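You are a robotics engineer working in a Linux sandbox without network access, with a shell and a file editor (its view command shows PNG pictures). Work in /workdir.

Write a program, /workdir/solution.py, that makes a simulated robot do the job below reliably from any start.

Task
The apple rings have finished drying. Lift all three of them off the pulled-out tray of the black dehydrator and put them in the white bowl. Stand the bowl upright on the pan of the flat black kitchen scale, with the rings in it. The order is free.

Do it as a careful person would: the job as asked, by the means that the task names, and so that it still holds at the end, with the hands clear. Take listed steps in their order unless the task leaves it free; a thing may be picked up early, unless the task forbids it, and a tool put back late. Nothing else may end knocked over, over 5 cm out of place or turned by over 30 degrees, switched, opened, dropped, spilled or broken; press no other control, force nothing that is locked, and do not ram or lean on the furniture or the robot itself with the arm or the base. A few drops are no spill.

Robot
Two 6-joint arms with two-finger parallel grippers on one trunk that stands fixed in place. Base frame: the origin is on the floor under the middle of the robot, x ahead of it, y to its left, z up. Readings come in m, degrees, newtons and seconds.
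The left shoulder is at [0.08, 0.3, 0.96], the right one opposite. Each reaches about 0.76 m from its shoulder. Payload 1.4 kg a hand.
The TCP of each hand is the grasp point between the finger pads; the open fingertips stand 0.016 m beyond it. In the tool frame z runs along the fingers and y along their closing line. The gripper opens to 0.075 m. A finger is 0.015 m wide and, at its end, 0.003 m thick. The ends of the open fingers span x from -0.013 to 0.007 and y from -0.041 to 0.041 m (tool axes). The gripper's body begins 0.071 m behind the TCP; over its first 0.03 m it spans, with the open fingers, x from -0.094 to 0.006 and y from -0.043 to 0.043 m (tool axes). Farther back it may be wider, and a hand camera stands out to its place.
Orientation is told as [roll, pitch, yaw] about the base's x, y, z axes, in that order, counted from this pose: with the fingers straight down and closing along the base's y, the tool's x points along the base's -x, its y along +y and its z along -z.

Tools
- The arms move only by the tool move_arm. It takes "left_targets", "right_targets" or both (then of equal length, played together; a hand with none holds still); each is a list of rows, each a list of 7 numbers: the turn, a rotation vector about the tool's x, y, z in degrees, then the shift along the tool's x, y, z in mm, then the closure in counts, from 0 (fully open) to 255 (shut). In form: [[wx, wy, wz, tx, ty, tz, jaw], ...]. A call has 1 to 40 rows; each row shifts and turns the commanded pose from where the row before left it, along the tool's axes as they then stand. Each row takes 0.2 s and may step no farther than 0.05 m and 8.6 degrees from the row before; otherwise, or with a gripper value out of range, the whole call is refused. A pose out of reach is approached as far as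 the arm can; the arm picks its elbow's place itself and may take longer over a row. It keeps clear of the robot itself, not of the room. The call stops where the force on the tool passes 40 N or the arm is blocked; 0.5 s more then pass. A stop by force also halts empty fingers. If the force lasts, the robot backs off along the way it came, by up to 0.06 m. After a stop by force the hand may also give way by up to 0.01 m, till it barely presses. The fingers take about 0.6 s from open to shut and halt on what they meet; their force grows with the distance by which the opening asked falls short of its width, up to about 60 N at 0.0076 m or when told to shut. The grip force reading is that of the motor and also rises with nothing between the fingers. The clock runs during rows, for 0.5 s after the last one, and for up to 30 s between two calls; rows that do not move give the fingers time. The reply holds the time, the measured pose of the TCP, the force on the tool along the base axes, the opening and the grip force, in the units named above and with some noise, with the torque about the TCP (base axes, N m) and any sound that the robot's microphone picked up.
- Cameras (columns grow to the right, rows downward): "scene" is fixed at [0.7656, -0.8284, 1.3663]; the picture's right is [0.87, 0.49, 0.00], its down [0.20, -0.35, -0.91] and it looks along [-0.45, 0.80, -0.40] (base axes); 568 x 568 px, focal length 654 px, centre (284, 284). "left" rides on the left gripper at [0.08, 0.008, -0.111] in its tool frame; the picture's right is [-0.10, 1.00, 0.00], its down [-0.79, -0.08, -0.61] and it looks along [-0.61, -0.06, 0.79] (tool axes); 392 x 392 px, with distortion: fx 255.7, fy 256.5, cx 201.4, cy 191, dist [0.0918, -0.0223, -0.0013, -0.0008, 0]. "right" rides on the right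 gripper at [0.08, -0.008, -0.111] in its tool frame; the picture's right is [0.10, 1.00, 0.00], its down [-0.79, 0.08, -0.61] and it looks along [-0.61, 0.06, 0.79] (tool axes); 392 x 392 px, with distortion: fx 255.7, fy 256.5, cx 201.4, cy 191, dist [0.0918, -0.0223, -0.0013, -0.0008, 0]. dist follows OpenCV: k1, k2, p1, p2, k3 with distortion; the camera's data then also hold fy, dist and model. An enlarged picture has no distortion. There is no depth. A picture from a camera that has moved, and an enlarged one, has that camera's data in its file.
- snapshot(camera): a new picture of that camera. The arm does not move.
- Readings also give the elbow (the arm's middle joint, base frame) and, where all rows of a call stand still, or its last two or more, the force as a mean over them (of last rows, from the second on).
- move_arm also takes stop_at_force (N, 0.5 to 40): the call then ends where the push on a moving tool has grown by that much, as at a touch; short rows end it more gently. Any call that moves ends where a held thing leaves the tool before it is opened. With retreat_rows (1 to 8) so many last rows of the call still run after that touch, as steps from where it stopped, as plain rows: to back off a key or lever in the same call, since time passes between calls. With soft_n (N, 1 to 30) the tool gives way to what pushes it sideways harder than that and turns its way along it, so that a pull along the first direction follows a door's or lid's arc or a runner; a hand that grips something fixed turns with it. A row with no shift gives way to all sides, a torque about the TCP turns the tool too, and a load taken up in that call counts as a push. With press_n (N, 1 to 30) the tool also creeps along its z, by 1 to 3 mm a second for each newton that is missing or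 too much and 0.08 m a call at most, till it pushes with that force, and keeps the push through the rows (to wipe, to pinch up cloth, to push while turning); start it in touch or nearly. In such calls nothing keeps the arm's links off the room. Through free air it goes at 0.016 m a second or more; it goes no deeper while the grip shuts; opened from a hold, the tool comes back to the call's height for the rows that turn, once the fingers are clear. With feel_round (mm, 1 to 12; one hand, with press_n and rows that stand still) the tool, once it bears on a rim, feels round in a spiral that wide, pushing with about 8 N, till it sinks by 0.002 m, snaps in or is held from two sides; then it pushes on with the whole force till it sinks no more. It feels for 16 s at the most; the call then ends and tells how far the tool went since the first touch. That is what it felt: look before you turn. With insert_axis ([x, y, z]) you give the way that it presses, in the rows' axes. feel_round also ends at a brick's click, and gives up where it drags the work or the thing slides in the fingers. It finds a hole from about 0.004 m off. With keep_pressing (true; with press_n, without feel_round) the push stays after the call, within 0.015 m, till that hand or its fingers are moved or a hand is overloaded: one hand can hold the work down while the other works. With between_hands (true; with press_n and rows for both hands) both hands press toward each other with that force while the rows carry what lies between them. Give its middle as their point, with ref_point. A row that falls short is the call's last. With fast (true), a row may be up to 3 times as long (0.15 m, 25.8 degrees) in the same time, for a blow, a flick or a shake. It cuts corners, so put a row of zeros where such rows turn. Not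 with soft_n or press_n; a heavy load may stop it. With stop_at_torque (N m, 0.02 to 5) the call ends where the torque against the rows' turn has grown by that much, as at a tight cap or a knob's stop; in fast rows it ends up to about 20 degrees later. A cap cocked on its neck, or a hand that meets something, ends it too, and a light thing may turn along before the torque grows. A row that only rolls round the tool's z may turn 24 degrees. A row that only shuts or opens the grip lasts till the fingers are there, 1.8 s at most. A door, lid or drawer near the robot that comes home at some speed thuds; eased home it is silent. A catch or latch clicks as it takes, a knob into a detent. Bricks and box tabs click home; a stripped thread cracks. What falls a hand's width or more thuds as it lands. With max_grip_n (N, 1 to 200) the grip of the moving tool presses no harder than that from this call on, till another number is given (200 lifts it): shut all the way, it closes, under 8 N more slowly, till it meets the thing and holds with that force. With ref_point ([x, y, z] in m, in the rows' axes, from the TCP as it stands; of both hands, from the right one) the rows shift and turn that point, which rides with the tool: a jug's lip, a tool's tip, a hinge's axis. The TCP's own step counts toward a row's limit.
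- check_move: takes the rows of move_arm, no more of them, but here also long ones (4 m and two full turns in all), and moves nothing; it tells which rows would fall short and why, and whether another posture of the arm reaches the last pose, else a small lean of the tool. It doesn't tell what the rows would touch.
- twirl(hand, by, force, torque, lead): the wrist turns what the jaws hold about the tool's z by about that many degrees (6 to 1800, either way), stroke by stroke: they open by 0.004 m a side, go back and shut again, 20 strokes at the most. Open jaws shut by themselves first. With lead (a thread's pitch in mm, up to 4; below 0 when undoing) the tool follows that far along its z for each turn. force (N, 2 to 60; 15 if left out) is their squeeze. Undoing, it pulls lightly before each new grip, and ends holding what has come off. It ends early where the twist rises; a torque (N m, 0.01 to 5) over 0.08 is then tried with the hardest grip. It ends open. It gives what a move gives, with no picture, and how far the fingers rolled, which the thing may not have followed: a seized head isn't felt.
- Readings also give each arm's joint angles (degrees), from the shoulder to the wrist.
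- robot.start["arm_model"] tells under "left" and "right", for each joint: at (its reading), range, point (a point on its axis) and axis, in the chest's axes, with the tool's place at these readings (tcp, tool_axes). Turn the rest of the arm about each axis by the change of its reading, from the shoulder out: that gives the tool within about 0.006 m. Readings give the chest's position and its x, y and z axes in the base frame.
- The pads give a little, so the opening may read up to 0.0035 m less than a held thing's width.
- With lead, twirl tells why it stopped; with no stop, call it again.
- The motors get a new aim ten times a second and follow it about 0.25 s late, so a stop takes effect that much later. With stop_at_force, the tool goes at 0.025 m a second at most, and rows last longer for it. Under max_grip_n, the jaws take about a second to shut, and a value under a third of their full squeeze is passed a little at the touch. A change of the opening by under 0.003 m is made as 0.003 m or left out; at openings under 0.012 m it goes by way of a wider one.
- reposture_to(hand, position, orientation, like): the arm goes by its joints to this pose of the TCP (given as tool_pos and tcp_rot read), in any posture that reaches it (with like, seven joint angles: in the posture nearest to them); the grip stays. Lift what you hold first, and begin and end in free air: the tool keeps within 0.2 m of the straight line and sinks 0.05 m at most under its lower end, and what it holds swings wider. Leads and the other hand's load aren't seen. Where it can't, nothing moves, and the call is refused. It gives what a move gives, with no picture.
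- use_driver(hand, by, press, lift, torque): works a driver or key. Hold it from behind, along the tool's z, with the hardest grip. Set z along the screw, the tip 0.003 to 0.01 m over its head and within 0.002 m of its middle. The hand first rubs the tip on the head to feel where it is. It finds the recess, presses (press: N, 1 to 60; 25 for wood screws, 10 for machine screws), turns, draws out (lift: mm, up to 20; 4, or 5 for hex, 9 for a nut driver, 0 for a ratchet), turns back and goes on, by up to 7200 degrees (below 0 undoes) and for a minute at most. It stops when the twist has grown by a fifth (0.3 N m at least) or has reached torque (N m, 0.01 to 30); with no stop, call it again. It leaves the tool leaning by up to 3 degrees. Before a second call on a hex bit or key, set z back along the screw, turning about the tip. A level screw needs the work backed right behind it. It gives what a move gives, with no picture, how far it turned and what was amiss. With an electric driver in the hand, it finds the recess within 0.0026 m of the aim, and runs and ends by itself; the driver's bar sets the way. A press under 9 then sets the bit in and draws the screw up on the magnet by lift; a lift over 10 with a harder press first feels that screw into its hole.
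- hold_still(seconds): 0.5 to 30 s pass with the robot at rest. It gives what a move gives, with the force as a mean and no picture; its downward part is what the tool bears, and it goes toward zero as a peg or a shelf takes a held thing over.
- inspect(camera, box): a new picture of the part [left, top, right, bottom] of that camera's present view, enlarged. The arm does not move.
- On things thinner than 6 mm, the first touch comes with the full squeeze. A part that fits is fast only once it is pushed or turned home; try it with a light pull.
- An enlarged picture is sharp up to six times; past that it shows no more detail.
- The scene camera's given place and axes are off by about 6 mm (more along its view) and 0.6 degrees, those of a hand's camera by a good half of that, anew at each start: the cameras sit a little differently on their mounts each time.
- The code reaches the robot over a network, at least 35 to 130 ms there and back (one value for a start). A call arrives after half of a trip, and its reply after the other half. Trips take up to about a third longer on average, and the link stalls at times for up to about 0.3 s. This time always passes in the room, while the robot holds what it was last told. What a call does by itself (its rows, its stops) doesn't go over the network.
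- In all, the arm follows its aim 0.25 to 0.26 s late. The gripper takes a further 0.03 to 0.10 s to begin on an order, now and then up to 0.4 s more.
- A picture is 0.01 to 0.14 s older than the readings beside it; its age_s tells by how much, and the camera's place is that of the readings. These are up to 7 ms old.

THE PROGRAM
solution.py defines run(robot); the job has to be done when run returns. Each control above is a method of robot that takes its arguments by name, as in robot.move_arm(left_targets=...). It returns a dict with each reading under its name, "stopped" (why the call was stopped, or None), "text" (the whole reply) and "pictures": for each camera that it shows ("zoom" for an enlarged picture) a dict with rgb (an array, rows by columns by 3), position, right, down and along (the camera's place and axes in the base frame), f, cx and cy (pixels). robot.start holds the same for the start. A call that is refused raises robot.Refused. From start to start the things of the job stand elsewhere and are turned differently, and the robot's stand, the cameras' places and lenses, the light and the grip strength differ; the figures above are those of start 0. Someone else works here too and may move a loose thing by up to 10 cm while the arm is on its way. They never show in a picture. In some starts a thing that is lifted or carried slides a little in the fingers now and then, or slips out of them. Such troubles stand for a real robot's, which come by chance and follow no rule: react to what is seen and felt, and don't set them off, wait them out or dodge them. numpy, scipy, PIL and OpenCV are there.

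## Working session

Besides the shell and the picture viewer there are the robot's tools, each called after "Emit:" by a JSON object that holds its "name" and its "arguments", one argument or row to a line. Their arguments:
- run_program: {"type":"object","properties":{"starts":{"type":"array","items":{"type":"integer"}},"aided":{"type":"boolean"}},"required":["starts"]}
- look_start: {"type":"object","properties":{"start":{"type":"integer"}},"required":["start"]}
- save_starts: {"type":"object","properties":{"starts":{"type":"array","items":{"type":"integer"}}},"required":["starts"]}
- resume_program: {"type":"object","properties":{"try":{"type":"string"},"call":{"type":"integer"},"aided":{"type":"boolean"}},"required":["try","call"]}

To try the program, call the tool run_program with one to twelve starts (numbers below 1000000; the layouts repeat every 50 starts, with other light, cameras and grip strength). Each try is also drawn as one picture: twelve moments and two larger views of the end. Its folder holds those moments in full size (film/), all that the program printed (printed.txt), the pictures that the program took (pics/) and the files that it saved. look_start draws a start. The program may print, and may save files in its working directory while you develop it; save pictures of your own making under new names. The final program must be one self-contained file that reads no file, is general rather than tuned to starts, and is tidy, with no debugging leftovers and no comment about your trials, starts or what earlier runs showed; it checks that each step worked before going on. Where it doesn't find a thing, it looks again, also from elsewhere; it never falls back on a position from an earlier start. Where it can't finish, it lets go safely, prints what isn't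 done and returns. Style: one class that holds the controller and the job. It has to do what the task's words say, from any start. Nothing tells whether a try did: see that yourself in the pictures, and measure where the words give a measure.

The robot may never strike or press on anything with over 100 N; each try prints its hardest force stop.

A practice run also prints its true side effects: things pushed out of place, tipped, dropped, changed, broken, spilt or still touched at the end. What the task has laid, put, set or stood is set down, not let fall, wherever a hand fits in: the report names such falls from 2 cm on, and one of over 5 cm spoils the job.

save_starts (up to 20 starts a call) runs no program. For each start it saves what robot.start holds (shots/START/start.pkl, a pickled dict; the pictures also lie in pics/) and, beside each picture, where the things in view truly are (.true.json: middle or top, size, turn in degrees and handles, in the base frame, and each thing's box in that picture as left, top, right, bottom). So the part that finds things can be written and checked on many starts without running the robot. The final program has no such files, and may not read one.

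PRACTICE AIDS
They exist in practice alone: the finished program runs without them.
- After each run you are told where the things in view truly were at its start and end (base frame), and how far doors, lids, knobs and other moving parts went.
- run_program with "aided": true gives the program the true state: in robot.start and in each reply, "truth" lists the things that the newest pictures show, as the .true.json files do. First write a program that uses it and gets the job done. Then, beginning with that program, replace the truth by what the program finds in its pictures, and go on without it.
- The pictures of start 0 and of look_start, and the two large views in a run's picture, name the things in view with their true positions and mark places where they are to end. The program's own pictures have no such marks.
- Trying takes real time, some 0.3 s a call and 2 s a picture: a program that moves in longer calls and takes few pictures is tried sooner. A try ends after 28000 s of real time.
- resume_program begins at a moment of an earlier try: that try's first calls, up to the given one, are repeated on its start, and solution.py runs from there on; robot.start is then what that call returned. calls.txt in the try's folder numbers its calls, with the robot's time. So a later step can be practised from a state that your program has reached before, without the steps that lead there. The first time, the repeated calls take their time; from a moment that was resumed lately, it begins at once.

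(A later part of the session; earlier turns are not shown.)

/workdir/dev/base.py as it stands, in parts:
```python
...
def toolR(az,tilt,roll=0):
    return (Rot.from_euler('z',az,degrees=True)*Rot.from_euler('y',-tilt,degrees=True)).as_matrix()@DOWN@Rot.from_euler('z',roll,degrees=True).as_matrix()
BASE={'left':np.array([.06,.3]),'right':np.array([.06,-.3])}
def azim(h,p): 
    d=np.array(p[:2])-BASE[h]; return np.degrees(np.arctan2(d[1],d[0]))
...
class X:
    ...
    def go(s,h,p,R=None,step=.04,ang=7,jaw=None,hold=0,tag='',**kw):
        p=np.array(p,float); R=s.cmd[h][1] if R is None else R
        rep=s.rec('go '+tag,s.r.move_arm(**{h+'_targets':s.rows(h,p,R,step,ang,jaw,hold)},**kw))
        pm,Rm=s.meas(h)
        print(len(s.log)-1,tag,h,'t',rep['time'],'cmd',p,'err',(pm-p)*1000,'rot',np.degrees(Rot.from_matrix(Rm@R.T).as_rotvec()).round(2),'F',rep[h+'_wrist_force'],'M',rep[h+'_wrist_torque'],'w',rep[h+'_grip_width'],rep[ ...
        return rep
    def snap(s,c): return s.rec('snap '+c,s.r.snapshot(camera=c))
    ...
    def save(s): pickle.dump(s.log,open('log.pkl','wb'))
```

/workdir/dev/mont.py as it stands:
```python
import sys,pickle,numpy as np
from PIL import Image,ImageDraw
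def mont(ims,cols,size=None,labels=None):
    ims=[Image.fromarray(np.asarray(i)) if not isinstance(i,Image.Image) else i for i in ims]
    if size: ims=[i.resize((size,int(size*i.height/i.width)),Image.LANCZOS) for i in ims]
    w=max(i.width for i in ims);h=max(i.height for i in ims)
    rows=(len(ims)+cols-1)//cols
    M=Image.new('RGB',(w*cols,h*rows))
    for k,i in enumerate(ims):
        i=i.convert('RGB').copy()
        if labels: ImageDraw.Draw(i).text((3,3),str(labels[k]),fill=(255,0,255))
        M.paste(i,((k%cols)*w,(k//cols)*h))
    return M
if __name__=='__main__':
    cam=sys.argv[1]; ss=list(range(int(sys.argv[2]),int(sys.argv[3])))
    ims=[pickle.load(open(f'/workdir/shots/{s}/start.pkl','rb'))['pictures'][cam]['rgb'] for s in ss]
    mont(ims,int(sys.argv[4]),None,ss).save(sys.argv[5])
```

View /workdir/dev/a.png

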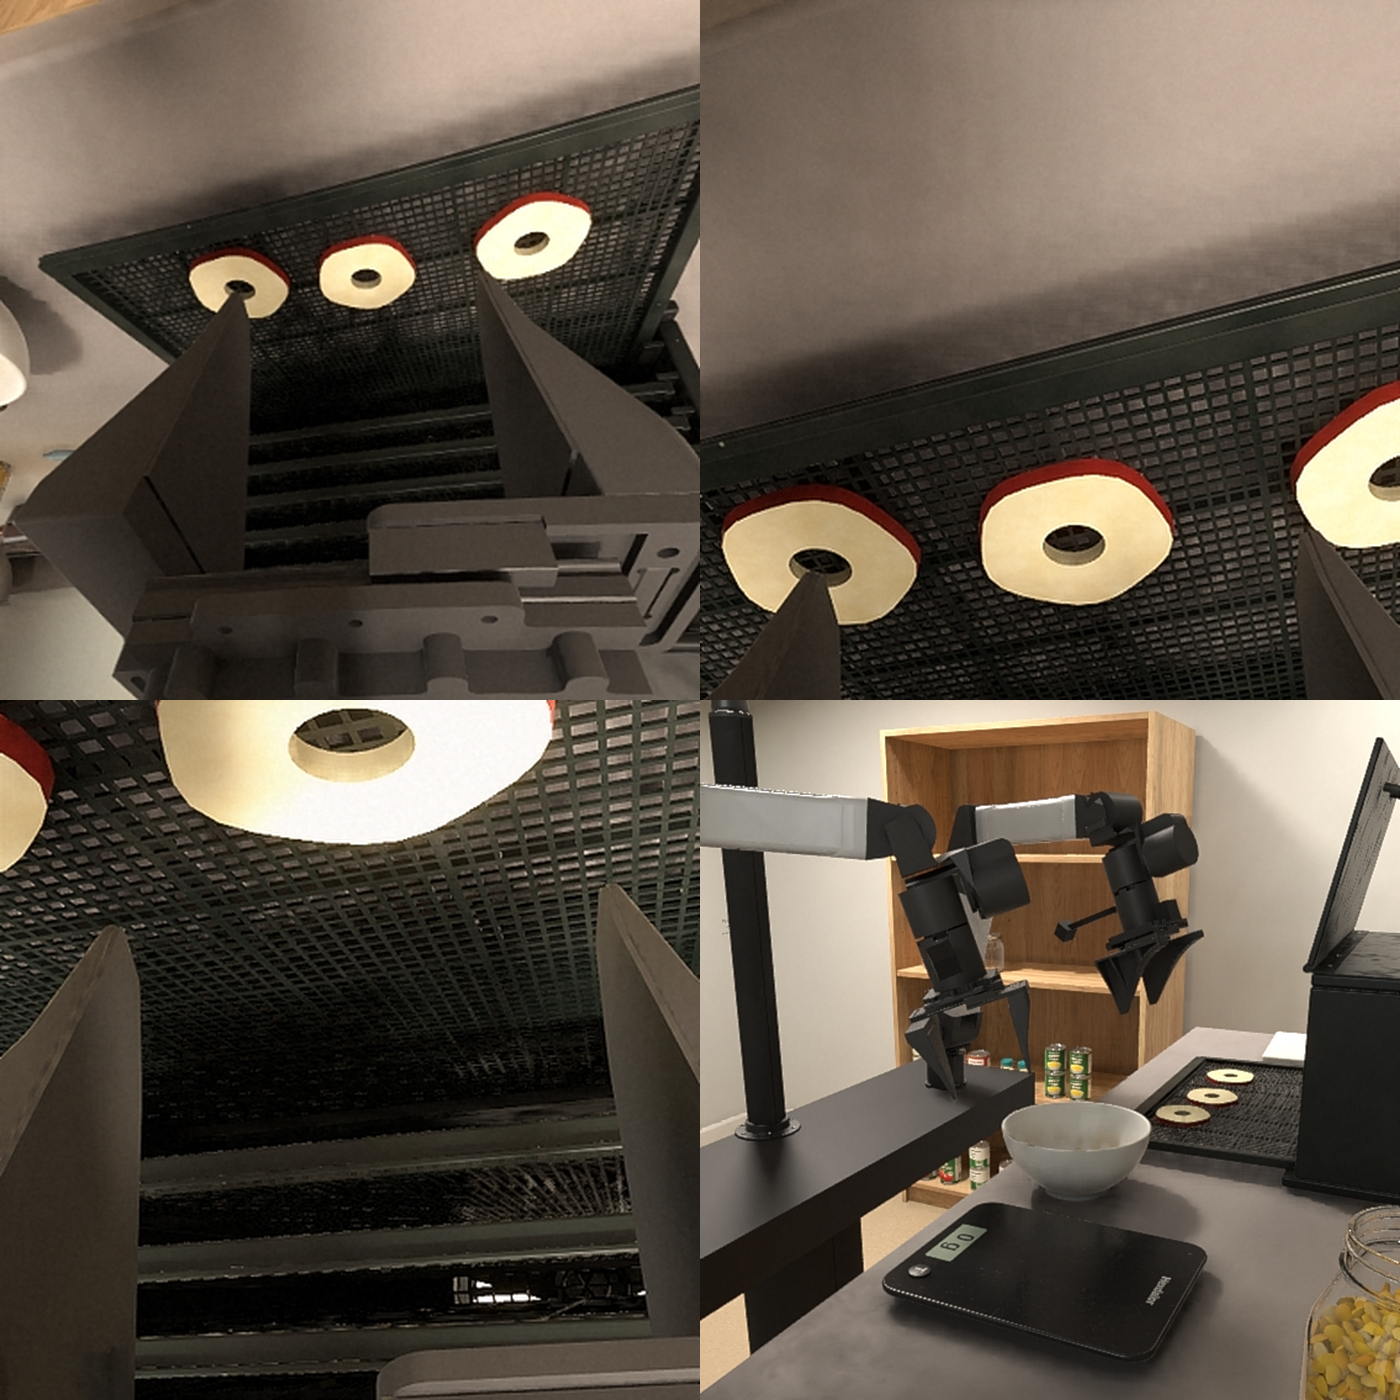

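View /workdir/runs/003_start1/film.png

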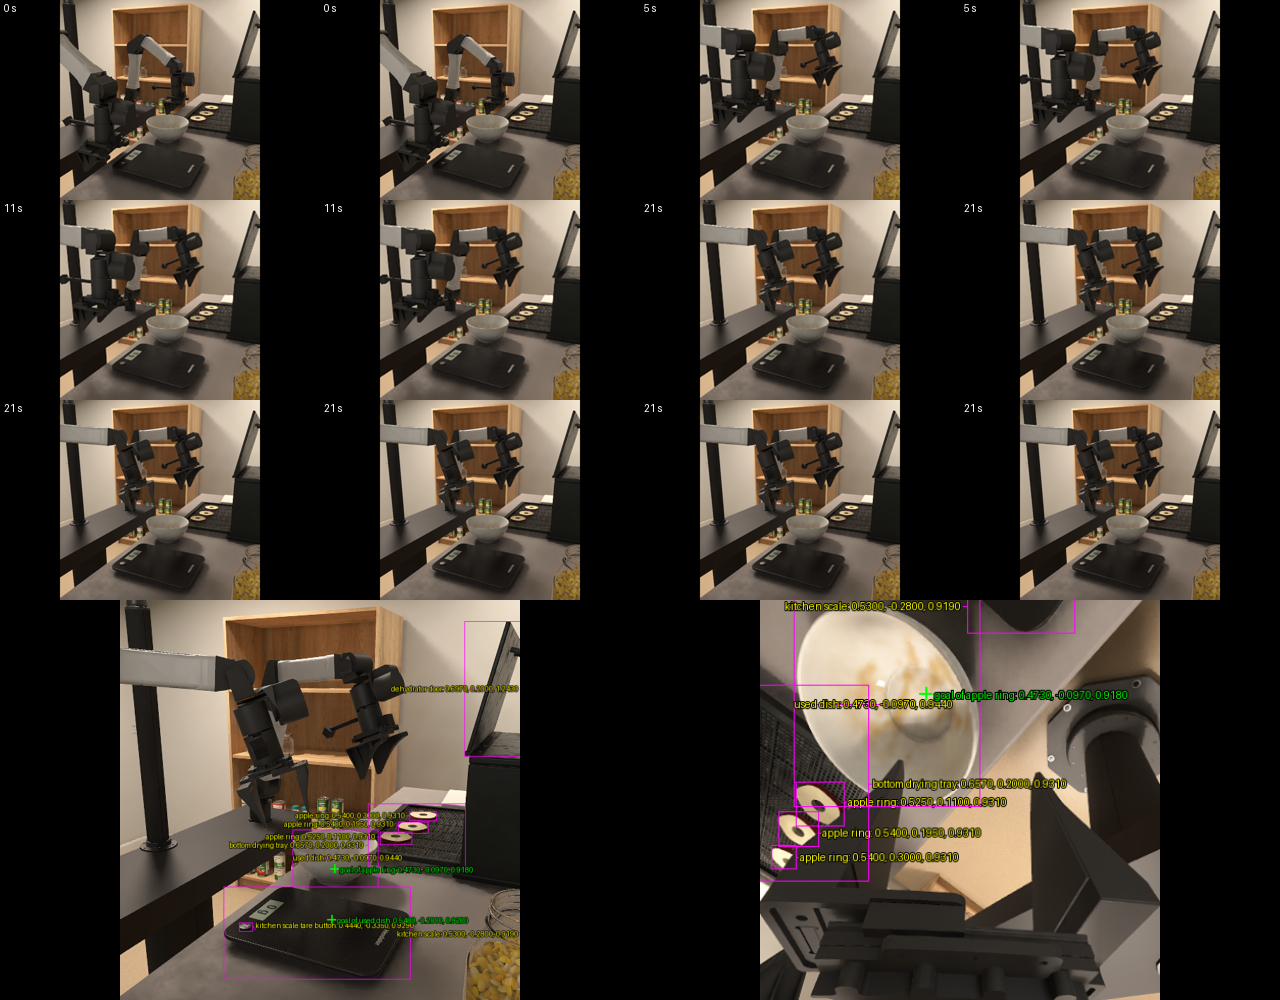

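```bash
cd /workdir; cat > dev/e2.py <<'E'
def U(az): return np.array([np.cos(np.radians(az)),np.sin(np.radians(az)),0])
def run(robot):
    x=X(robot)
    try:
        rings=sorted([np.array(t['centre']) for t in x.T['apple ring'].values()],key=lambda c:c[1])
        bowl=np.array(x.T['used dish'][0]['centre']); sc=np.array(x.T['kitchen scale'][0]['centre'])
        for h in BASE:
            p,R=x.cmd[h]; 
            if p[2]<1: r=x.go(h,[p[0],p[1],1.03],tag='up')
        x.snap('left');x.snap('right')
        c=rings[1]; az=azim('left',c); u=U(az)
        x.go('left',c-u*.08+[0,0,.13],toolR(az,25),tag='look'); x.snap('left')
        for c in rings[::-1]:
            az=azim('left',c); u=U(az)
            x.go('left',c-u*.03+[0,0,.07],toolR(az,38),tag='hi'); x.snap('left')
            x.go('left',c+[0,0,.04],toolR(az,38),tag='hover'); x.snap('left')
        x.go('left',c+[0,0,.10],toolR(az,38),tag='up');x.snap('left')
        az=azim('left',bowl); u=U(az); b=np.r_[BASE['left'],0]
        r=min(np.linalg.norm(bowl[:2]-BASE['left'])-.08,.53)
        x.go('left',b+u*r+[0,0,1.04],toolR(az,42),tag='bowl1');x.snap('left')
        x.go('left',b+u*(r+.05)+[0,0,1.02],toolR(az,44),tag='bowl2');x.snap('left')
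        x.go('left',[.33,.3,1.05],toolR(0,20),tag='home')
        c=bowl; az=azim('right',c); u=U(az)
        x.go('right',c-u*.12+[0,0,.14],toolR(az,30),tag='lookb');x.snap('right')
        x.go('right',c-u*.05+[0,0,.09],toolR(az,42),tag='lookb2');x.snap('right')
        c=rings[0]+[-.07,-.14,0]; az=azim('right',c); u=U(az)
        x.go('right',c-u*.03+[0,0,.15],toolR(az,30),tag='corner');x.snap('right')
        c=sc; az=azim('right',c); u=U(az)
        x.go('right',c-u*.05+[0,0,.16],toolR(az,30),tag='scale');x.snap('right')
        x.go('right',c-u*.0+[0,0,.13],toolR(az,35),tag='scale2');x.snap('right')
        x.go('right',[.25,-.35,1.06],toolR(-15,10),tag='home')
        x.snap('scene')
    finally: x.save()
E
cat dev/base.py dev/e2.py > solution.py
```

```text
(no output)
```

Emit:
{"name": "run_program", "arguments": {
  "starts": [0,3,10,13,19,12],
  "aided": true
}}

```text
start 0: the program ran to its end; ended at 24 s after 31 calls; force stops 0; side effects: none; picture: runs/004_start0/film.png
truly, at the start (base frame, m): apple ring middle [0.49, 0.145, 0.931], turned -90.0 degrees; apple ring middle [0.49, 0.25, 0.931], turned -90.0 degrees; apple ring middle [0.475, 0.06, 0.931], turned -90.0 degrees; used dish middle [0.503, -0.146, 0.944], turned 178.0 degrees; kitchen scale pan top [0.498, -0.33, 0.928], turned -90.0 degrees; kitchen scale tare button middle [0.394, -0.385, 0.929], slid to -0.0 (shut 0.0, open 0.002); kitchen scale middle [0.48, -0.33, 0.919], turned -90.0 degrees; bottom drying tray middle [0.607, 0.15, 0.931], turned -180.0 degrees; top left unit drawer middle [0.558, 0.38, 0.781], slid to 0.0 (shut 0.0, open 0.475); cutting board middle [0.63, 0.525, 0.917], turned -87.0 degrees; dehydrator door middle [0.647, 0.15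, 1.243], turned to 192.0 degrees (shut 0.0, open 192.0)
truly, at the end (base frame, m): apple ring middle [0.49, 0.145, 0.931], turned -90.0 degrees; apple ring middle [0.49, 0.25, 0.931], turned -90.0 degrees; apple ring middle [0.475, 0.06, 0.931], turned -90.0 degrees; used dish middle [0.503, -0.146, 0.944], turned 178.0 degrees; kitchen scale pan top [0.498, -0.33, 0.928], turned -90.0 degrees; kitchen scale tare button middle [0.394, -0.385, 0.929], slid to -0.0 (shut 0.0, open 0.002); kitchen scale middle [0.48, -0.33, 0.919], turned -90.0 degrees; bottom drying tray middle [0.607, 0.15, 0.931], turned -180.0 degrees; cutting board middle [0.63, 0.525, 0.917], turned -87.0 degrees; dehydrator door middle [0.647, 0.15, 1.243], turned to 192.0 degrees (shut 0.0, open 192.0)
truly, parts that move: kitchen scale tare button slides from 0 (shut) to 2 (open) mm: -0 at the start, -0 to -0 on the way, -0 at the end; top left unit drawer slides from 0 (shut) to 475 (open) mm: 0 at the start, 0 to 0 on the way, 0 at the end; dehydrator door turns from 0 (shut) to 192 (open) degrees: 192 at the start, 192 to 192 on the way, 192 at the end
3 look left t 1.8 cmd [0.4105 0.2592 1.061 ] err [-2.0354  1.2599  0.9   ] rot [-0.15  0.32  0.15] F [-0.5, 2.1, -2.2] M [-0.08, 0.03, -0.06] w 0.075 0.2 None []
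5 hi left t 2.9 cmd [0.4602 0.2535 1.001 ] err [ 1.3992  0.135  -2.6   ] rot [-0.06  0.91  0.11] F [3.0, -0.1, 1.5] M [-0.01, 0.08, -0.04] w 0.075 0.0 None []
7 hover left t 4.1 cmd [0.49  0.25  0.971] err [-3.9 -0.4 -0.8] rot [-0.01  0.61  0.07] F [2.9, 0.2, 0.6] M [-0.06, 0.15, 0.01] w 0.075 0.0 None []
9 hi left t 6.0 cmd [0.449 0.075 1.001] err [-1.7301  0.3812  0.8   ] rot [-0.3  -0.06  0.26] F [-7.2, 3.6, -4.1] M [0.06, -0.06, 0.04] w 0.075 0.1 None []
11 hover left t 7.1 cmd [0.475 0.06  0.971] err [-3.3  1.8 -0.3] rot [0.04 0.55 0.26] F [-6.3, 3.0, -1.4] M [0.06, 0.07, 0.0] w 0.075 0.0 None []
13 up left t 8.2 cmd [0.475 0.06  1.031] err [-0.5  0.5  3.1] rot [-0.4  -0.23  0.26] F [-5.2, 2.9, -2.2] M [-0.02, -0.07, 0.01] w 0.075 0.1 None []
15 bowl1 left t 9.7 cmd [ 0.4335 -0.076   1.04  ] err [-0.1998  0.4291  4.9   ] rot [-0.37 -0.06  0.39] F [-8.2, 8.1, -6.5] M [-0.08, -0.07, 0.04] w 0.075 0.2 None []
17 bowl2 left t 11.0 cmd [ 0.4687 -0.1115  1.02  ] err [-0.8356  0.1036  4.5   ] rot [-0.38 -0.18  0.15] F [5.7, -5.8, 4.1] M [0.08, 0.05, -0.04] w 0.075 0.1 None []
19 home left t 13.9 cmd [0.33 0.3  1.05] err [ 4.7 -0.2 -2.5] rot [ 0.47 -0.    0.17] F [1.3, -0.2, -0.4] M [0.05, -0.08, 0.07] w 0.075 0.1 None []
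20 lookb right t 16.1 cmd [ 0.3897 -0.1854  1.084 ] err [-3.2535 -0.7974 -1.3   ] rot [0.15 0.37 0.18] F [-2.1, -0.1, -2.0] M [-0.05, 0.08, 0.07] w 0.075 0.1 None []
22 lookb2 right t 17.4 cmd [ 0.4558 -0.1624  1.034 ] err [-1.1723  0.4178  4.6   ] rot [ 0.35 -0.09  0.2 ] F [-1.3, -1.5, 0.6] M [-0.04, 0.11, 0.03] w 0.075 0.1 None []
24 corner right t 18.7 cmd [ 0.3797 -0.0961  1.081 ] err [-1.8053 -2.07    0.9   ] rot [0.2  0.01 0.08] F [-4.3, -4.1, -5.3] M [0.06, -0.08, -0.02] w 0.075 0.0 None []
26 scale right t 20.8 cmd [ 0.4301 -0.3264  1.079 ] err [-3.8271 -1.3624  0.7   ] rot [-0.25  0.12  0.04] F [-5.4, 0.4, -6.3] M [-0.04, -0.08, -0.07] w 0.075 0.0 None []
28 scale2 right t 21.9 cmd [ 0.48  -0.33   1.049] err [-1.4 -0.7  4.3] rot [ 0.07 -0.21  0.04] F [2.1, -0.1, 1.8] M [-0.04, 0.11, -0.07] w 0.075 0.1 None []
30 home right t 23.8 cmd [ 0.25 -0.35  1.06] err [ 2.1 -1.4 -1.2] rot [-0.15 -0.17  0.08] F [4.1, 0.6, 3.3] M [-0.06, -0.08, -0.03] w 0.075 0.1 None []

start 3: the program ran to its end; ended at 28 s after 37 calls; force stops 0; side effects: none; picture: runs/004_start3/film.png
truly, at the start (base frame, m): apple ring middle [0.54, 0.195, 0.931], turned -90.0 degrees; apple ring middle [0.54, 0.3, 0.931], turned -90.0 degrees; apple ring middle [0.525, 0.11, 0.931], turned -90.0 degrees; used dish middle [0.481, -0.1, 0.944], turned 7.0 degrees; kitchen scale pan top [0.548, -0.28, 0.928], turned -90.0 degrees; kitchen scale tare button middle [0.444, -0.335, 0.929], slid to -0.0 (shut 0.0, open 0.002); kitchen scale middle [0.53, -0.28, 0.919], turned -90.0 degrees; top left unit drawer middle [0.608, 0.43, 0.781], slid to 0.0 (shut 0.0, open 0.475); bottom drying tray middle [0.657, 0.2, 0.931], turned -180.0 degrees; second left unit drawer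 middle [0.608, 0.43, 0.637], slid to -0.0 (shut 0.0, open 0.475); right middle cupboard door middle [0.409, -0.495, 0.511], turned to 0.0 degrees (shut 0.0, open 108.0)
truly, at the end (base frame, m): apple ring middle [0.54, 0.195, 0.931], turned -90.0 degrees; apple ring middle [0.605, 0.299, 0.933], turned -92.0 degrees; apple ring middle [0.525, 0.11, 0.931], turned -90.0 degrees; used dish middle [0.481, -0.1, 0.944], turned 7.0 degrees; kitchen scale pan top [0.548, -0.28, 0.928], turned -90.0 degrees; kitchen scale tare button middle [0.444, -0.335, 0.929], slid to -0.0 (shut 0.0, open 0.002); kitchen scale middle [0.53, -0.28, 0.919], turned -90.0 degrees; bottom drying tray middle [0.657, 0.2, 0.931], turned 180.0 degrees; dehydrator door middle [0.697, 0.2, 1.243], turned to 192.0 degrees (shut 0.0, open 192.0)
truly, parts that move: kitchen scale tare button slides from 0 (shut) to 2 (open) mm: -0 at the start, -0 to -0 on the way, -0 at the end; top left unit drawer slides from 0 (shut) to 475 (open) mm: 0 at the start, 0 to 0 on the way, 0 at the end; second left unit drawer slides from 0 (shut) to 475 (open) mm: -0 at the start, -0 to -0 on the way, -0 at the end; right middle cupboard door turns from 0 (shut) to 108 (open) degrees: 0 at the start, 0 to 0 on the way, 0 at the end; dehydrator door turns from 0 (shut) to 192 (open) degrees: 192 at the start, 192 to 192 on the way, 192 at the end
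d [0.51  0.3   1.001] err [-0.5 -0.7 -2.9] rot [0.  0.7 0. ] F [3.3, 0.2, 3.2] M [0.01, 0.1, -0.06] w 0.0749 0.0 None []
9 hover left t 6.9 cmd [0.54  0.3   0.971] err [-6.4 -0.3 -2.1] rot [0.  0.7 0. ] F [-5.2, 0.4, -1.7] M [0.02, 0.11, 0.0] w 0.0749 0.0 None []
11 hi left t 8.2 cmd [0.5107 0.2014 1.001 ] err [ -0.093    1.2891 -10.    ] rot [0.13 0.99 0.08] F [0.3, 1.2, -3.9] M [-0.04, -0.07, -0.06] w 0.0749 0.1 None []
13 hover left t 9.2 cmd [0.54  0.195 0.971] err [-4.2  2.2 -1.5] rot [0.07 0.7  0.08] F [-7.1, 0.9, -1.7] M [0.0, 0.04, 0.02] w 0.0749 0.1 None []
15 hi left t 10.5 cmd [0.4972 0.1213 1.001 ] err [ -1.4288   2.8526 -10.3   ] rot [0.23 1.2  0.04] F [0.0, 0.8, -1.9] M [-0.05, -0.08, -0.01] w 0.0749 0.0 None []
17 hover left t 11.6 cmd [0.525 0.11  0.971] err [-3.8  3.  -0.5] rot [ 0.01  0.65 -0.06] F [-0.9, 1.5, 0.5] M [0.04, 0.09, -0.09] w 0.0749 0.1 None []
19 up left t 12.7 cmd [0.525 0.11  1.031] err [-0.7  2.   1.4] rot [-0.44 -0.47 -0.06] F [-7.3, 4.2, -4.4] M [-0.06, -0.13, -0.07] w 0.0749 0.1 None []
21 bowl1 left t 14.5 cmd [ 0.423  -0.0449  1.04  ] err [-1.0035  3.0964 -0.8   ] rot [0.36 0.49 0.07] F [2.5, -3.3, 1.5] M [0.1, 0.09, 0.06] w 0.0749 0.2 None []
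23 bowl2 left t 15.6 cmd [ 0.4593 -0.0793  1.02  ] err [-2.2513  2.8362  2.3   ] rot [0.05 0.37 0.03] F [1.0, -2.5, 0.6] M [0.15, 0.01, 0.05] w 0.0749 0.1 None []
25 home left t 18.4 cmd [0.33 0.3  1.05] err [ 2.   0.4 -4.8] rot [0.09 0.1  0.23] F [-2.1, -1.6, -1.7] M [0.07, -0.1, 0.02] w 0.0749 0.0 None []
26 lookb right t 20.2 cmd [ 0.3726 -0.1515  1.084 ] err [-1.8092  0.2921 -3.2   ] rot [-0.15  0.93 -0.46] F [-3.2, -3.4, -4.8] M [-0.01, 0.04, 0.06] w 0.0749 0.1 None []
28 lookb2 right t 21.6 cmd [ 0.4358 -0.1215  1.034 ] err [-0.1372 -0.945   6.7   ] rot [ 0.54 -0.63 -0.11] F [-0.7, 0.3, 3.7] M [-0.03, 0.11, -0.05] w 0.0749 0.1 None []
30 corner right t 22.8 cmd [ 0.4302 -0.0469  1.081 ] err [ 0.8669 -1.6707  2.5   ] rot [ 0.27 -0.54 -0.1 ] F [-4.3, -4.1, -5.1] M [0.03, -0.05, 0.03] w 0.0749 0.0 None []
32 scale right t 24.9 cmd [ 0.48   -0.2821  1.079 ] err [-2.4452 -1.3743  0.9   ] rot [-0.07 -0.5  -0.29] F [-3.5, 0.4, -1.1] M [-0.04, 0.03, -0.08] w 0.0749 0.0 None []
34 scale2 right t 26.0 cmd [ 0.53  -0.28   1.049] err [-0.9 -0.3  6.4] rot [-0.05 -0.8  -0.09] F [0.4, -0.7, 3.2] M [-0.04, 0.1, -0.02] w 0.0749 0.0 None []
36 home right t 28.3 cmd [ 0.25 -0.35  1.06] err [ 1.5  0.2 -1.1] rot [-0.23 -0.46 -0.22] F [2.8, 0.7, 1.9] M [-0.02, 0.0, -0.07] w 0.0749 0.2 None []

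start 10: the program ran to its end; ended at 26 s after 33 calls; force stops 0; side effects: none; picture: runs/004_start10/film.png
truly, at the start (base frame, m): apple ring middle [0.59, 0.145, 0.931], turned -90.0 degrees; apple ring middle [0.59, 0.25, 0.931], turned -90.0 degrees; apple ring middle [0.575, 0.06, 0.931], turned -90.0 degrees; used dish middle [0.545, -0.141, 0.944], turned -88.0 degrees; kitchen scale pan top [0.598, -0.33, 0.928], turned -90.0 degrees; kitchen scale tare button middle [0.494, -0.385, 0.929], slid to -0.0 (shut 0.0, open 0.002); kitchen scale middle [0.58, -0.33, 0.919], turned -90.0 degrees; top left unit drawer middle [0.658, 0.38, 0.781], slid to 0.0 (shut 0.0, open 0.475); bottom drying tray middle [0.707, 0.15, 0.931], turned -180.0 degrees; second left unit drawer middle [0.658, 0.38, 0.637], slid to -0.0 (shut 0.0, open 0.475)
truly, at the end (base frame, m): apple ring middle [0.59, 0.145, 0.931], turned -90.0 degrees; apple ring middle [0.668, 0.204, 0.933], turned -86.0 degrees; apple ring middle [0.575, 0.06, 0.931], turned -90.0 degrees; used dish middle [0.545, -0.141, 0.944], turned -88.0 degrees; kitchen scale pan top [0.598, -0.33, 0.928], turned -90.0 degrees; kitchen scale tare button middle [0.494, -0.385, 0.929], slid to -0.0 (shut 0.0, open 0.002); kitchen scale middle [0.58, -0.33, 0.919], turned -90.0 degrees; bottom drying tray middle [0.707, 0.15, 0.931], turned -180.0 degrees
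truly, parts that move: kitchen scale tare button slides from 0 (shut) to 2 (open) mm: -0 at the start, -0 to -0 on the way, -0 at the end; top left unit drawer slides from 0 (shut) to 475 (open) mm: 0 at the start, 0 to 0 on the way, 0 at the end; second left unit drawer slides from 0 (shut) to 475 (open) mm: -0 at the start, -0 to -0 on the way, -0 at the end; dehydrator door turns from 0 (shut) to 192 (open) degrees: 192 at the start, 192 to 192 on the way, 192 at the end
 ] err [-1.2  0.3 -0.1] rot [ 0.  -0.1  0. ] F [-5.3, -0.1, -3.3] M [0.0, -0.05, 0.02] w 0.0749 0.0 None []
5 look left t 4.6 cmd [0.5104 0.2575 1.061 ] err [-2.0536  1.2862  2.2   ] rot [-0.04 -0.4   0.29] F [-10.6, 2.2, -6.8] M [-0.05, -0.02, 0.0] w 0.0749 0.2 None []
7 hi left t 5.7 cmd [0.5601 0.2528 1.001 ] err [ 0.4674  1.2823 -2.9   ] rot [0.13 0.59 0.25] F [9.1, -0.9, 3.2] M [-0.01, 0.09, -0.06] w 0.0749 0.0 None []
9 hover left t 6.7 cmd [0.59  0.25  0.971] err [-2.8  1.4  0.6] rot [0.04 0.4  0.19] F [-7.6, 0.6, -2.2] M [-0.03, 0.1, -0.02] w 0.0749 0.1 None []
11 hi left t 8.4 cmd [0.5478 0.0727 1.001 ] err [0.4922 0.4279 2.5   ] rot [-0.45 -0.23  0.14] F [-1.9, 2.3, -1.2] M [-0.08, -0.02, 0.0] w 0.0749 0.1 None []
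13 hover left t 9.4 cmd [0.575 0.06  0.971] err [-2.9  1.7  1.3] rot [-0.13  0.28  0.1 ] F [-0.5, 1.2, -0.8] M [0.0, 0.08, 0.0] w 0.0749 0.3 None []
15 up left t 10.4 cmd [0.575 0.06  1.031] err [-1.3  0.9  1.5] rot [-0.72 -0.99  0.1 ] F [-2.9, 1.1, 0.1] M [-0.02, -0.07, 0.01] w 0.0749 0.0 None []
17 bowl1 left t 12.2 cmd [ 0.4521 -0.0566  1.04  ] err [  0.8683  -0.7432 -15.1   ] rot [ 0.25  0.72 -0.09] F [8.3, -8.1, 4.3] M [0.03, 0.1, -0.04] w 0.0749 0.0 None []
19 bowl2 left t 13.2 cmd [ 0.4891 -0.0902  1.02  ] err [-2.3252  1.8943 -3.4   ] rot [-0.24 -0.05 -0.06] F [-7.7, 6.8, -4.4] M [-0.07, 0.0, -0.02] w 0.0749 0.0 None []
21 home left t 16.0 cmd [0.33 0.3  1.05] err [ 2.4  1.9 -7.1] rot [ 0.28 -0.6   0.1 ] F [4.1, 0.2, 3.9] M [0.04, -0.02, 0.08] w 0.0749 0.1 None []
22 lookb right t 17.6 cmd [ 0.431  -0.1784  1.084 ] err [-2.4713 -2.8174  2.2   ] rot [ 0.1   0.24 -0.35] F [-6.9, -1.6, -6.5] M [-0.01, -0.03, -0.03] w 0.0749 0.1 None []
24 lookb2 right t 18.9 cmd [ 0.4975 -0.1566  1.034 ] err [ 1.512  -1.7239  8.7   ] rot [ 0.26 -0.55 -0.18] F [3.3, 2.2, 2.7] M [-0.04, 0.1, -0.08] w 0.0749 0.0 None []
26 corner right t 20.4 cmd [ 0.4781 -0.0933  1.081 ] err [-0.207  -1.3046  2.3   ] rot [ 0.13 -0.27 -0.11] F [-8.9, -4.6, -7.4] M [0.0, -0.09, -0.03] w 0.0749 0.1 None []
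28 scale right t 22.2 cmd [ 0.5301 -0.3271  1.079 ] err [0.117  2.1202 1.8   ] rot [-0.2  -0.49  0.2 ] F [-8.4, 0.5, -5.7] M [0.0, -0.05, 0.05] w 0.0749 0.0 None []
30 scale2 right t 23.2 cmd [ 0.58  -0.33   1.049] err [-1.1  1.7  3. ] rot [-0.1  -0.39  0.14] F [7.2, -0.8, 4.5] M [-0.01, 0.11, 0.02] w 0.0749 0.0 None []
32 home right t 25.6 cmd [ 0.25 -0.35  1.06] err [1.7 0.3 0.6] rot [-0.2  -0.36 -0.02] F [2.9, 1.3, 2.9] M [-0.05, -0.04, -0.03] w 0.0749 0.1 None []

start 13: the program ran to its end; ended at 27 s after 33 calls; force stops 0; side effects: none; picture: runs/004_start13/film.png
truly, at the start (base frame, m): apple ring middle [0.59, 0.245, 0.931], turned -90.0 degrees; apple ring middle [0.59, 0.35, 0.931], turned -90.0 degrees; apple ring middle [0.575, 0.16, 0.931], turned -90.0 degrees; used dish middle [0.62, -0.038, 0.944], turned -177.0 degrees; kitchen scale pan top [0.598, -0.23, 0.928], turned -90.0 degrees; kitchen scale tare button middle [0.494, -0.285, 0.929], slid to -0.0 (shut 0.0, open 0.002); kitchen scale middle [0.58, -0.23, 0.919], turned -90.0 degrees; bottom drying tray middle [0.707, 0.25, 0.931], turned -180.0 degrees; top left unit drawer middle [0.658, 0.48, 0.781], slid to 0.0 (shut 0.0, open 0.475); right middle cupboard door middle [0.459, -0.445, 0.511], turned to 0.0 degrees (shut 0.0, open 108.0)
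truly, at the end (base frame, m): apple ring middle [0.59, 0.245, 0.931], turned -90.0 degrees; apple ring middle [0.59, 0.35, 0.931], turned -90.0 degrees; apple ring middle [0.575, 0.16, 0.931], turned -90.0 degrees; used dish middle [0.62, -0.038, 0.944], turned -177.0 degrees; kitchen scale pan top [0.598, -0.23, 0.928], turned -90.0 degrees; kitchen scale tare button middle [0.494, -0.285, 0.929], slid to -0.0 (shut 0.0, open 0.002); bottom drying tray middle [0.707, 0.25, 0.931], turned -180.0 degrees; kitchen scale middle [0.58, -0.23, 0.919], turned -90.0 degrees
truly, parts that move: kitchen scale tare button slides from 0 (shut) to 2 (open) mm: -0 at the start, -0 to -0 on the way, -0 at the end; top left unit drawer slides from 0 (shut) to 475 (open) mm: 0 at the start, 0 to 0 on the way, 0 at the end; right middle cupboard door turns from 0 (shut) to 108 (open) degrees: 0 at the start, 0 to 0 on the way, 0 at the end; dehydrator door turns from 0 (shut) to 192 (open) degrees: 192 at the start, 192 to 192 on the way, 192 at the end
 [-0.  -0.2  0. ] F [-3.5, -0.7, -2.9] M [0.03, -0.05, 0.04] w 0.0749 0.1 None []
5 look left t 4.8 cmd [0.5104 0.3425 1.061 ] err [-5.9536  0.4138  1.3   ] rot [ 0.31  0.63 -0.22] F [-8.8, -0.2, -6.4] M [-0.03, 0.03, -0.03] w 0.0749 0.0 None []
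7 hi left t 5.8 cmd [0.5601 0.3472 1.001 ] err [ 0.4674  0.5177 -7.7   ] rot [0.07 0.91 0.03] F [10.0, 2.1, 2.7] M [0.03, 0.14, 0.03] w 0.0749 0.0 None []
9 hover left t 6.9 cmd [0.59  0.35  0.971] err [-4.  -1.2 -1.1] rot [ 0.02  0.6  -0.03] F [-9.8, 0.4, -3.0] M [0.03, 0.07, 0.0] w 0.0749 0.1 None []
11 hi left t 8.6 cmd [0.5461 0.1679 1.001 ] err [ 2.2494  0.6303 -5.9   ] rot [ 0.21  0.77 -0.29] F [-3.3, 1.8, -3.6] M [0.03, -0.06, -0.09] w 0.0749 0.1 None []
13 hover left t 9.7 cmd [0.575 0.16  0.971] err [-5.   1.5  2.4] rot [ 0.11  0.7  -0.25] F [-6.2, 2.3, -1.8] M [-0.02, 0.06, -0.01] w 0.0749 0.0 None []
15 up left t 10.8 cmd [0.575 0.16  1.031] err [-1.2  1.1  4. ] rot [-0.13 -0.17 -0.15] F [-10.9, 3.4, -6.1] M [-0.05, -0.12, -0.01] w 0.0749 0.0 None []
17 bowl1 left t 12.3 cmd [0.5138 0.0261 1.04  ] err [ 2.3453 -0.7266 -0.5   ] rot [ 0.05  0.09 -0.19] F [-0.9, 1.9, -1.8] M [-0.03, 0.0, -0.08] w 0.0749 0.1 None []
19 bowl2 left t 13.6 cmd [0.5566 0.0003 1.02  ] err [ 0.5382 -1.5895  3.3   ] rot [-0.29 -0.06  0.01] F [2.9, -1.5, 1.9] M [0.06, 0.11, 0.04] w 0.0749 0.1 None []
21 home left t 16.3 cmd [0.33 0.3  1.05] err [ 3.4  2.  -1.2] rot [ 0.  -0.5  0.1] F [1.5, -1.8, -0.8] M [0.05, -0.1, 0.06] w 0.0749 0.0 None []
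22 lookb right t 18.6 cmd [ 0.5113 -0.0889  1.084 ] err [-13.6077 -21.3475  -4.1   ] rot [ 0.76  0.65 -2.93] F [-8.2, -4.3, -7.2] M [0.21, -0.41, -0.02] w 0.0749 0.2 None []
24 lookb2 right t 19.8 cmd [ 0.5747 -0.0592  1.034 ] err [-23.7115 -25.7115  -6.9   ] rot [-0.19  2.53 -2.75] F [2.9, 0.0, 4.6] M [-0.05, 0.13, -0.01] w 0.0749 0.1 None []
26 corner right t 21.3 cmd [0.4806 0.0025 1.081 ] err [ -3.3436 -32.8853 -15.8   ] rot [ 1.    0.05 -4.62] F [-3.3, -2.0, -2.3] M [0.19, -0.22, 0.04] w 0.0749 0.1 None []
28 scale right t 23.4 cmd [ 0.5304 -0.2367  1.079 ] err [-27.147  -38.1294 -25.    ] rot [ 0.26  2.03 -4.82] F [-0.2, 0.9, -1.0] M [-0.03, 0.02, -0.08] w 0.0749 0.0 None []
30 scale2 right t 24.4 cmd [ 0.58  -0.23   1.049] err [-27.2 -42.4 -14.2] rot [ 0.45  0.54 -4.62] F [-5.8, -0.9, -2.0] M [-0.05, 0.04, -0.01] w 0.0749 0.1 None []
32 home right t 26.9 cmd [ 0.25 -0.35  1.06] err [-32.3 -16.2 -15.2] rot [ 0.23  1.08 -4.72] F [2.4, -0.8, 3.3] M [-0.04, 0.01, -0.02] w 0.0749 0.0 None []

start 19: the program ran to its end; ended at 28 s after 33 calls; force stops 0; side effects: none; picture: runs/004_start19/film.png
truly, at the start (base frame, m): apple ring middle [0.59, 0.145, 0.931], turned -90.0 degrees; apple ring middle [0.59, 0.25, 0.931], turned -90.0 degrees; apple ring middle [0.575, 0.06, 0.931], turned -90.0 degrees; used dish middle [0.591, -0.143, 0.944], turned -95.0 degrees; kitchen scale pan top [0.598, -0.33, 0.928], turned -90.0 degrees; kitchen scale tare button middle [0.494, -0.385, 0.929], slid to -0.0 (shut 0.0, open 0.002); kitchen scale middle [0.58, -0.33, 0.919], turned -90.0 degrees; top left unit drawer middle [0.658, 0.38, 0.781], slid to 0.0 (shut 0.0, open 0.475); bottom drying tray middle [0.707, 0.15, 0.931], turned -180.0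 degrees; second left unit drawer middle [0.658, 0.38, 0.637], slid to -0.0 (shut 0.0, open 0.475)
truly, at the end (base frame, m): apple ring middle [0.59, 0.145, 0.931], turned -90.0 degrees; apple ring middle [0.59, 0.25, 0.931], turned -90.0 degrees; apple ring middle [0.575, 0.06, 0.931], turned -90.0 degrees; used dish middle [0.591, -0.143, 0.944], turned -95.0 degrees; kitchen scale pan top [0.598, -0.33, 0.928], turned -90.0 degrees; kitchen scale tare button middle [0.494, -0.385, 0.929], slid to -0.0 (shut 0.0, open 0.002); kitchen scale middle [0.58, -0.33, 0.919], turned -90.0 degrees; bottom drying tray middle [0.707, 0.15, 0.931], turned -180.0 degrees
truly, parts that move: kitchen scale tare button slides from 0 (shut) to 2 (open) mm: -0 at the start, -0 to -0 on the way, -0 at the end; top left unit drawer slides from 0 (shut) to 475 (open) mm: 0 at the start, 0 to 0 on the way, 0 at the end; second left unit drawer slides from 0 (shut) to 475 (open) mm: -0 at the start, -0 to -0 on the way, -0 at the end; dehydrator door turns from 0 (shut) to 192 (open) degrees: 192 at the start, 192 to 192 on the way, 192 at the end
0.9 -0.7] rot [ 0.  -0.  -0.1] F [-4.0, -0.5, -3.1] M [0.02, -0.04, -0.02] w 0.0751 0.1 None []
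5 look left t 5.1 cmd [0.5104 0.2575 1.061 ] err [-4.0536  0.4862  2.8   ] rot [-0.08  0.11  0.35] F [4.3, 0.9, 3.6] M [-0.03, 0.1, -0.05] w 0.0751 0.0 None []
7 hi left t 6.5 cmd [0.5601 0.2528 1.001 ] err [ 2.5674  0.1823 -6.7   ] rot [0.11 1.19 0.29] F [7.3, 0.0, 2.1] M [-0.05, 0.07, -0.02] w 0.0751 0.0 None []
9 hover left t 7.6 cmd [0.59  0.25  0.971] err [-4.3  1.5  0.9] rot [0.05 0.6  0.29] F [-8.8, 1.0, -2.6] M [-0.03, 0.12, 0.01] w 0.0751 0.1 None []
11 hi left t 9.4 cmd [0.5478 0.0727 1.001 ] err [-2.2078  1.7279  2.3   ] rot [-0.32 -0.51  0.12] F [-11.5, 5.3, -5.2] M [0.0, -0.14, -0.02] w 0.0751 0.0 None []
13 hover left t 10.6 cmd [0.575 0.06  0.971] err [-4.8  2.2  1.4] rot [0.05 0.31 0.03] F [-9.2, 5.4, -4.2] M [0.02, 0.1, 0.03] w 0.0751 0.0 None []
15 up left t 11.9 cmd [0.575 0.06  1.031] err [-0.6  3.5 -1.7] rot [-0.34 -0.73  0.39] F [1.7, -0.5, 0.5] M [0.04, -0.01, -0.02] w 0.0751 0.1 None []
17 bowl1 left t 13.5 cmd [ 0.467  -0.0395  1.04  ] err [ -1.3688   1.4238 -20.6   ] rot [1.29 1.66 0.07] F [-5.1, 2.7, -4.8] M [-0.02, -0.06, 0.04] w 0.0751 0.1 None []
19 bowl2 left t 14.8 cmd [ 0.5054 -0.0716  1.02  ] err [-2.562   1.1544 -4.1   ] rot [-0.13 -0.15  0.04] F [-11.0, 8.0, -5.5] M [-0.07, -0.04, 0.0] w 0.0751 0.0 None []
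21 home left t 17.8 cmd [0.33 0.3  1.05] err [ 2.6 -0.4 -7.6] rot [0.38 0.   0.24] F [0.5, -1.4, -0.2] M [0.05, -0.08, 0.08] w 0.0751 0.1 None []
22 lookb right t 19.6 cmd [ 0.4759 -0.177   1.084 ] err [-4.0246 -0.8758  1.3   ] rot [ 0.3   0.19 -0.27] F [-8.8, -2.5, -8.1] M [0.06, -0.03, -0.01] w 0.0751 0.1 None []
24 lookb2 right t 21.0 cmd [ 0.5431 -0.1572  1.034 ] err [-1.2519 -1.7233  7.9   ] rot [ 0.34 -0.63 -0.24] F [-4.6, -0.5, -0.3] M [-0.05, 0.07, -0.05] w 0.0751 0.1 None []
26 corner right t 22.4 cmd [ 0.4781 -0.0933  1.081 ] err [-0.707  -2.4046  1.6   ] rot [ 0.18 -0.36 -0.01] F [-9.3, -4.9, -7.6] M [0.04, -0.1, 0.03] w 0.0751 0.1 None []
28 scale right t 24.3 cmd [ 0.5301 -0.3271  1.079 ] err [ 0.317  -0.6798  4.8   ] rot [-0.03 -0.5  -0.1 ] F [-8.9, -0.1, -6.8] M [-0.07, -0.12, 0.01] w 0.0751 0.0 None []
30 scale2 right t 25.5 cmd [ 0.58  -0.33   1.049] err [-1.2 -1.9  4.8] rot [-0.01 -0.2  -0.1 ] F [-12.1, 0.5, -6.7] M [-0.04, -0.03, -0.02] w 0.0751 0.1 None []
32 home right t 28.1 cmd [ 0.25 -0.35  1.06] err [ 3.9 -0.1  0.3] rot [-0.01 -0.41 -0.18] F [1.6, -0.7, 0.9] M [0.0, -0.05, 0.03] w 0.0751 0.1 None []

start 12: the program ran to its end; ended at 25 s after 33 calls; force stops 0; side effects: none; picture: runs/004_start12/film.png
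truly, at the start (base frame, m): apple ring middle [0.54, 0.145, 0.931], turned -90.0 degrees; used dish top [0.487, -0.151, 0.918], turned -3.0 degrees; apple ring middle [0.54, 0.25, 0.931], turned -90.0 degrees; apple ring middle [0.525, 0.06, 0.931], turned -90.0 degrees; used dish middle [0.487, -0.151, 0.944], turned -3.0 degrees; kitchen scale pan top [0.548, -0.33, 0.928], turned -90.0 degrees; kitchen scale tare button middle [0.444, -0.385, 0.929], slid to -0.0 (shut 0.0, open 0.002); kitchen scale middle [0.53, -0.33, 0.919], turned -90.0 degrees; top left unit drawer middle [0.608, 0.38, 0.781], slid to 0.0 (shut 0.0, open 0.475); bottom drying tray middle [0.657, 0.15, 0.931], turned -180.0 degrees; second left unit drawer middle [0.608, 0.38, 0.637], slid to -0.0 (shut 0.0, open 0.475); cutting board middle [0.68, 0.525, 0.917], turned -87.0 degrees; left middle cupboard door middle [0.409, -0.095, 0.511], turned to 0.0 degrees (shut 0.0, open 108.0)
truly, at the end (base frame, m): apple ring middle [0.54, 0.145, 0.931], turned -90.0 degrees; apple ring middle [0.54, 0.25, 0.931], turned -90.0 degrees; apple ring middle [0.525, 0.06, 0.931], turned -90.0 degrees; used dish middle [0.487, -0.151, 0.944], turned -3.0 degrees; kitchen scale pan top [0.548, -0.33, 0.928], turned -90.0 degrees; kitchen scale tare button middle [0.444, -0.385, 0.929], slid to -0.0 (shut 0.0, open 0.002); kitchen scale middle [0.53, -0.33, 0.919], turned -90.0 degrees; bottom drying tray middle [0.657, 0.15, 0.931], turned -180.0 degrees; cutting board middle [0.68, 0.525, 0.917], turned -87.0 degrees; dehydrator door middle [0.697, 0.15, 1.243], turned to 192.0 degrees (shut 0.0, open 192.0)
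truly, parts that move: kitchen scale tare button slides from 0 (shut) to 2 (open) mm: -0 at the start, -0 to -0 on the way, -0 at the end; top left unit drawer slides from 0 (shut) to 475 (open) mm: 0 at the start, 0 to 0 on the way, 0 at the end; second left unit drawer slides from 0 (shut) to 475 (open) mm: -0 at the start, -0 to -0 on the way, -0 at the end; left middle cupboard door turns from 0 (shut) to 108 (open) degrees: 0 at the start, 0 to 0 on the way, 0 at the end; dehydrator door turns from 0 (shut) to 192 (open) degrees: 192 at the start, 192 to 192 on the way, 192 at the end
.9 -1.6] rot [-0.   0.2 -0.1] F [-4.6, 0.3, -4.0] M [-0.01, -0.06, -0.06] w 0.0749 0.0 None []
5 look left t 4.4 cmd [0.4604 0.2583 1.061 ] err [-4.7305  2.3115  0.7   ] rot [-0.06  0.31  0.2 ] F [-6.7, 1.0, -4.5] M [0.0, 0.03, 0.04] w 0.0749 0.1 None []
7 hi left t 5.4 cmd [0.5102 0.2531 1.001 ] err [ 1.9386  0.4918 -6.7   ] rot [0.02 1.   0.29] F [1.2, -0.4, -1.3] M [0.07, 0.08, 0.01] w 0.0749 0.0 None []
9 hover left t 6.4 cmd [0.54  0.25  0.971] err [-3.6  0.5 -1.2] rot [-0.02  0.6   0.29] F [-8.1, 1.4, -2.6] M [0.04, 0.06, -0.05] w 0.0749 0.0 None []
11 hi left t 8.0 cmd [0.4983 0.0738 1.001 ] err [-1.9414  1.0407  2.6   ] rot [-0.34 -0.5   0.14] F [-8.2, 5.3, -4.8] M [-0.04, -0.1, 0.01] w 0.0749 0.0 None []
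13 hover left t 9.0 cmd [0.525 0.06  0.971] err [-5.1  3.   1.4] rot [-0.05  0.25  0.18] F [-9.5, 3.9, -2.5] M [0.04, 0.11, 0.04] w 0.0749 0.0 None []
15 up left t 10.2 cmd [0.525 0.06  1.031] err [-1.   1.5  3.1] rot [-0.46 -0.55  0.18] F [-0.2, 0.1, -0.6] M [0.0, 0.02, 0.0] w 0.0749 0.2 None []
17 bowl1 left t 11.8 cmd [ 0.4244 -0.0849  1.04  ] err [-0.8863  1.167   2.    ] rot [-0.03  0.18  0.23] F [-5.4, 6.9, -5.6] M [-0.09, 0.04, 0.03] w 0.0749 0.1 None []
19 bowl2 left t 12.8 cmd [ 0.4588 -0.1212  1.02  ] err [-1.2624  0.1752  4.8   ] rot [-0.36 -0.34  0.07] F [-6.3, 7.1, -3.5] M [-0.04, 0.05, 0.03] w 0.0749 0.0 None []
21 home left t 15.8 cmd [0.33 0.3  1.05] err [ 3.1 -0.2 -1.3] rot [ 0.09 -0.1   0.03] F [-0.3, -1.1, -2.6] M [-0.04, -0.09, 0.05] w 0.0749 0.0 None []
22 lookb right t 17.6 cmd [ 0.3737 -0.1905  1.084 ] err [-3.2998 -1.7643 -6.5   ] rot [ 0.01  1.59 -0.24] F [-1.0, -0.3, -1.6] M [-0.01, 0.04, -0.02] w 0.0749 0.0 None []
24 lookb2 right t 18.8 cmd [ 0.4398 -0.1675  1.034 ] err [-1.3916 -1.5268  4.4   ] rot [ 0.41 -0.28 -0.17] F [-1.3, 0.5, 2.1] M [-0.01, 0.13, -0.02] w 0.0749 0.1 None []
26 corner right t 20.0 cmd [ 0.4288 -0.0946  1.081 ] err [-0.1909 -3.4026 -1.3   ] rot [ 0.12 -0.05 -0.17] F [-7.5, -4.0, -8.0] M [0.07, -0.09, -0.01] w 0.0749 0.0 None []
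28 scale right t 21.8 cmd [ 0.4801 -0.3268  1.079 ] err [-2.6015 -0.285   2.    ] rot [-0.19 -0.29 -0.05] F [1.0, 0.0, -0.3] M [-0.06, -0.03, -0.09] w 0.0749 0.1 None []
30 scale2 right t 22.8 cmd [ 0.53  -0.33   1.049] err [-1.8  0.4  6.9] rot [-0.11 -0.39 -0.21] F [0.5, 0.1, 4.4] M [-0.01, 0.08, 0.04] w 0.0749 0.2 None []
32 home right t 25.0 cmd [ 0.25 -0.35  1.06] err [ 2.4 -1.5  0. ] rot [-0.27 -0.24 -0.14] F [3.7, 0.1, 4.2] M [-0.01, -0.05, -0.05] w 0.0749 0.1 None []
```

```bash
cd /workdir; cat > dev/lg.py <<'E'
import pickle,sys,numpy as np
sys.path.insert(0,'/workdir/dev')
from mont import mont
def load(r): return pickle.load(open(f'/workdir/runs/{r}/log.pkl','rb'))
def pics(r,cam=None):
    out=[];tag=''
    for i,(t,rep,cmd) in enumerate(load(r)):
        if t.startswith('go'): tag=t[3:]
        for c,p in rep.get('pictures',{}).items():
            if cam is None or c==cam: out.append((i,tag or t,c,p,rep))
    return out
E
python3 - <<'E'
import sys; sys.path.insert(0,'dev')
from lg import *
print(load('004_start13')[22][1]['text'][:600])
P=pics('004_start10')[3:]
mont([p[3]['rgb'] for p in P if p[2]!='scene'],4,None,[f'{p[0]} {p[1]}' for p in P]).save('dev/a.png')
E
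```

```text
time: 18.6
left_tool_pos: [0.3333, 0.302, 1.0487]
left_tcp_rot: [0.1, -20.5, 0.1]
left_wrist_force: [2.0, -0.5, 1.0]
left_wrist_torque: [0.03, -0.05, 0.04]
left_grip_width: 0.0749
left_gripper_force: 0.0
left_joint angles: [-0.4, -7.2, 0.0, 95.5, 71.2, 90.0, -0.3]
left_elbow: [0.047, 0.2999, 1.2221]
right_tool_pos: [0.4977, -0.1102, 1.0799]
right_tcp_rot: [1.1, -29.7, 21.6]
right_wrist_force: [-8.2, -4.3, -7.2]
right_wrist_torque: [0.21, -0.41, -0.02]
right_grip_width: 0.0749
right_gripper_force: 0.2
right_joint angles: [23.2, 41.8, 0.0, 24.5, 84.0, 89.7, 1.4]
right_elbow: [0.24, -0.223, 1.156
```

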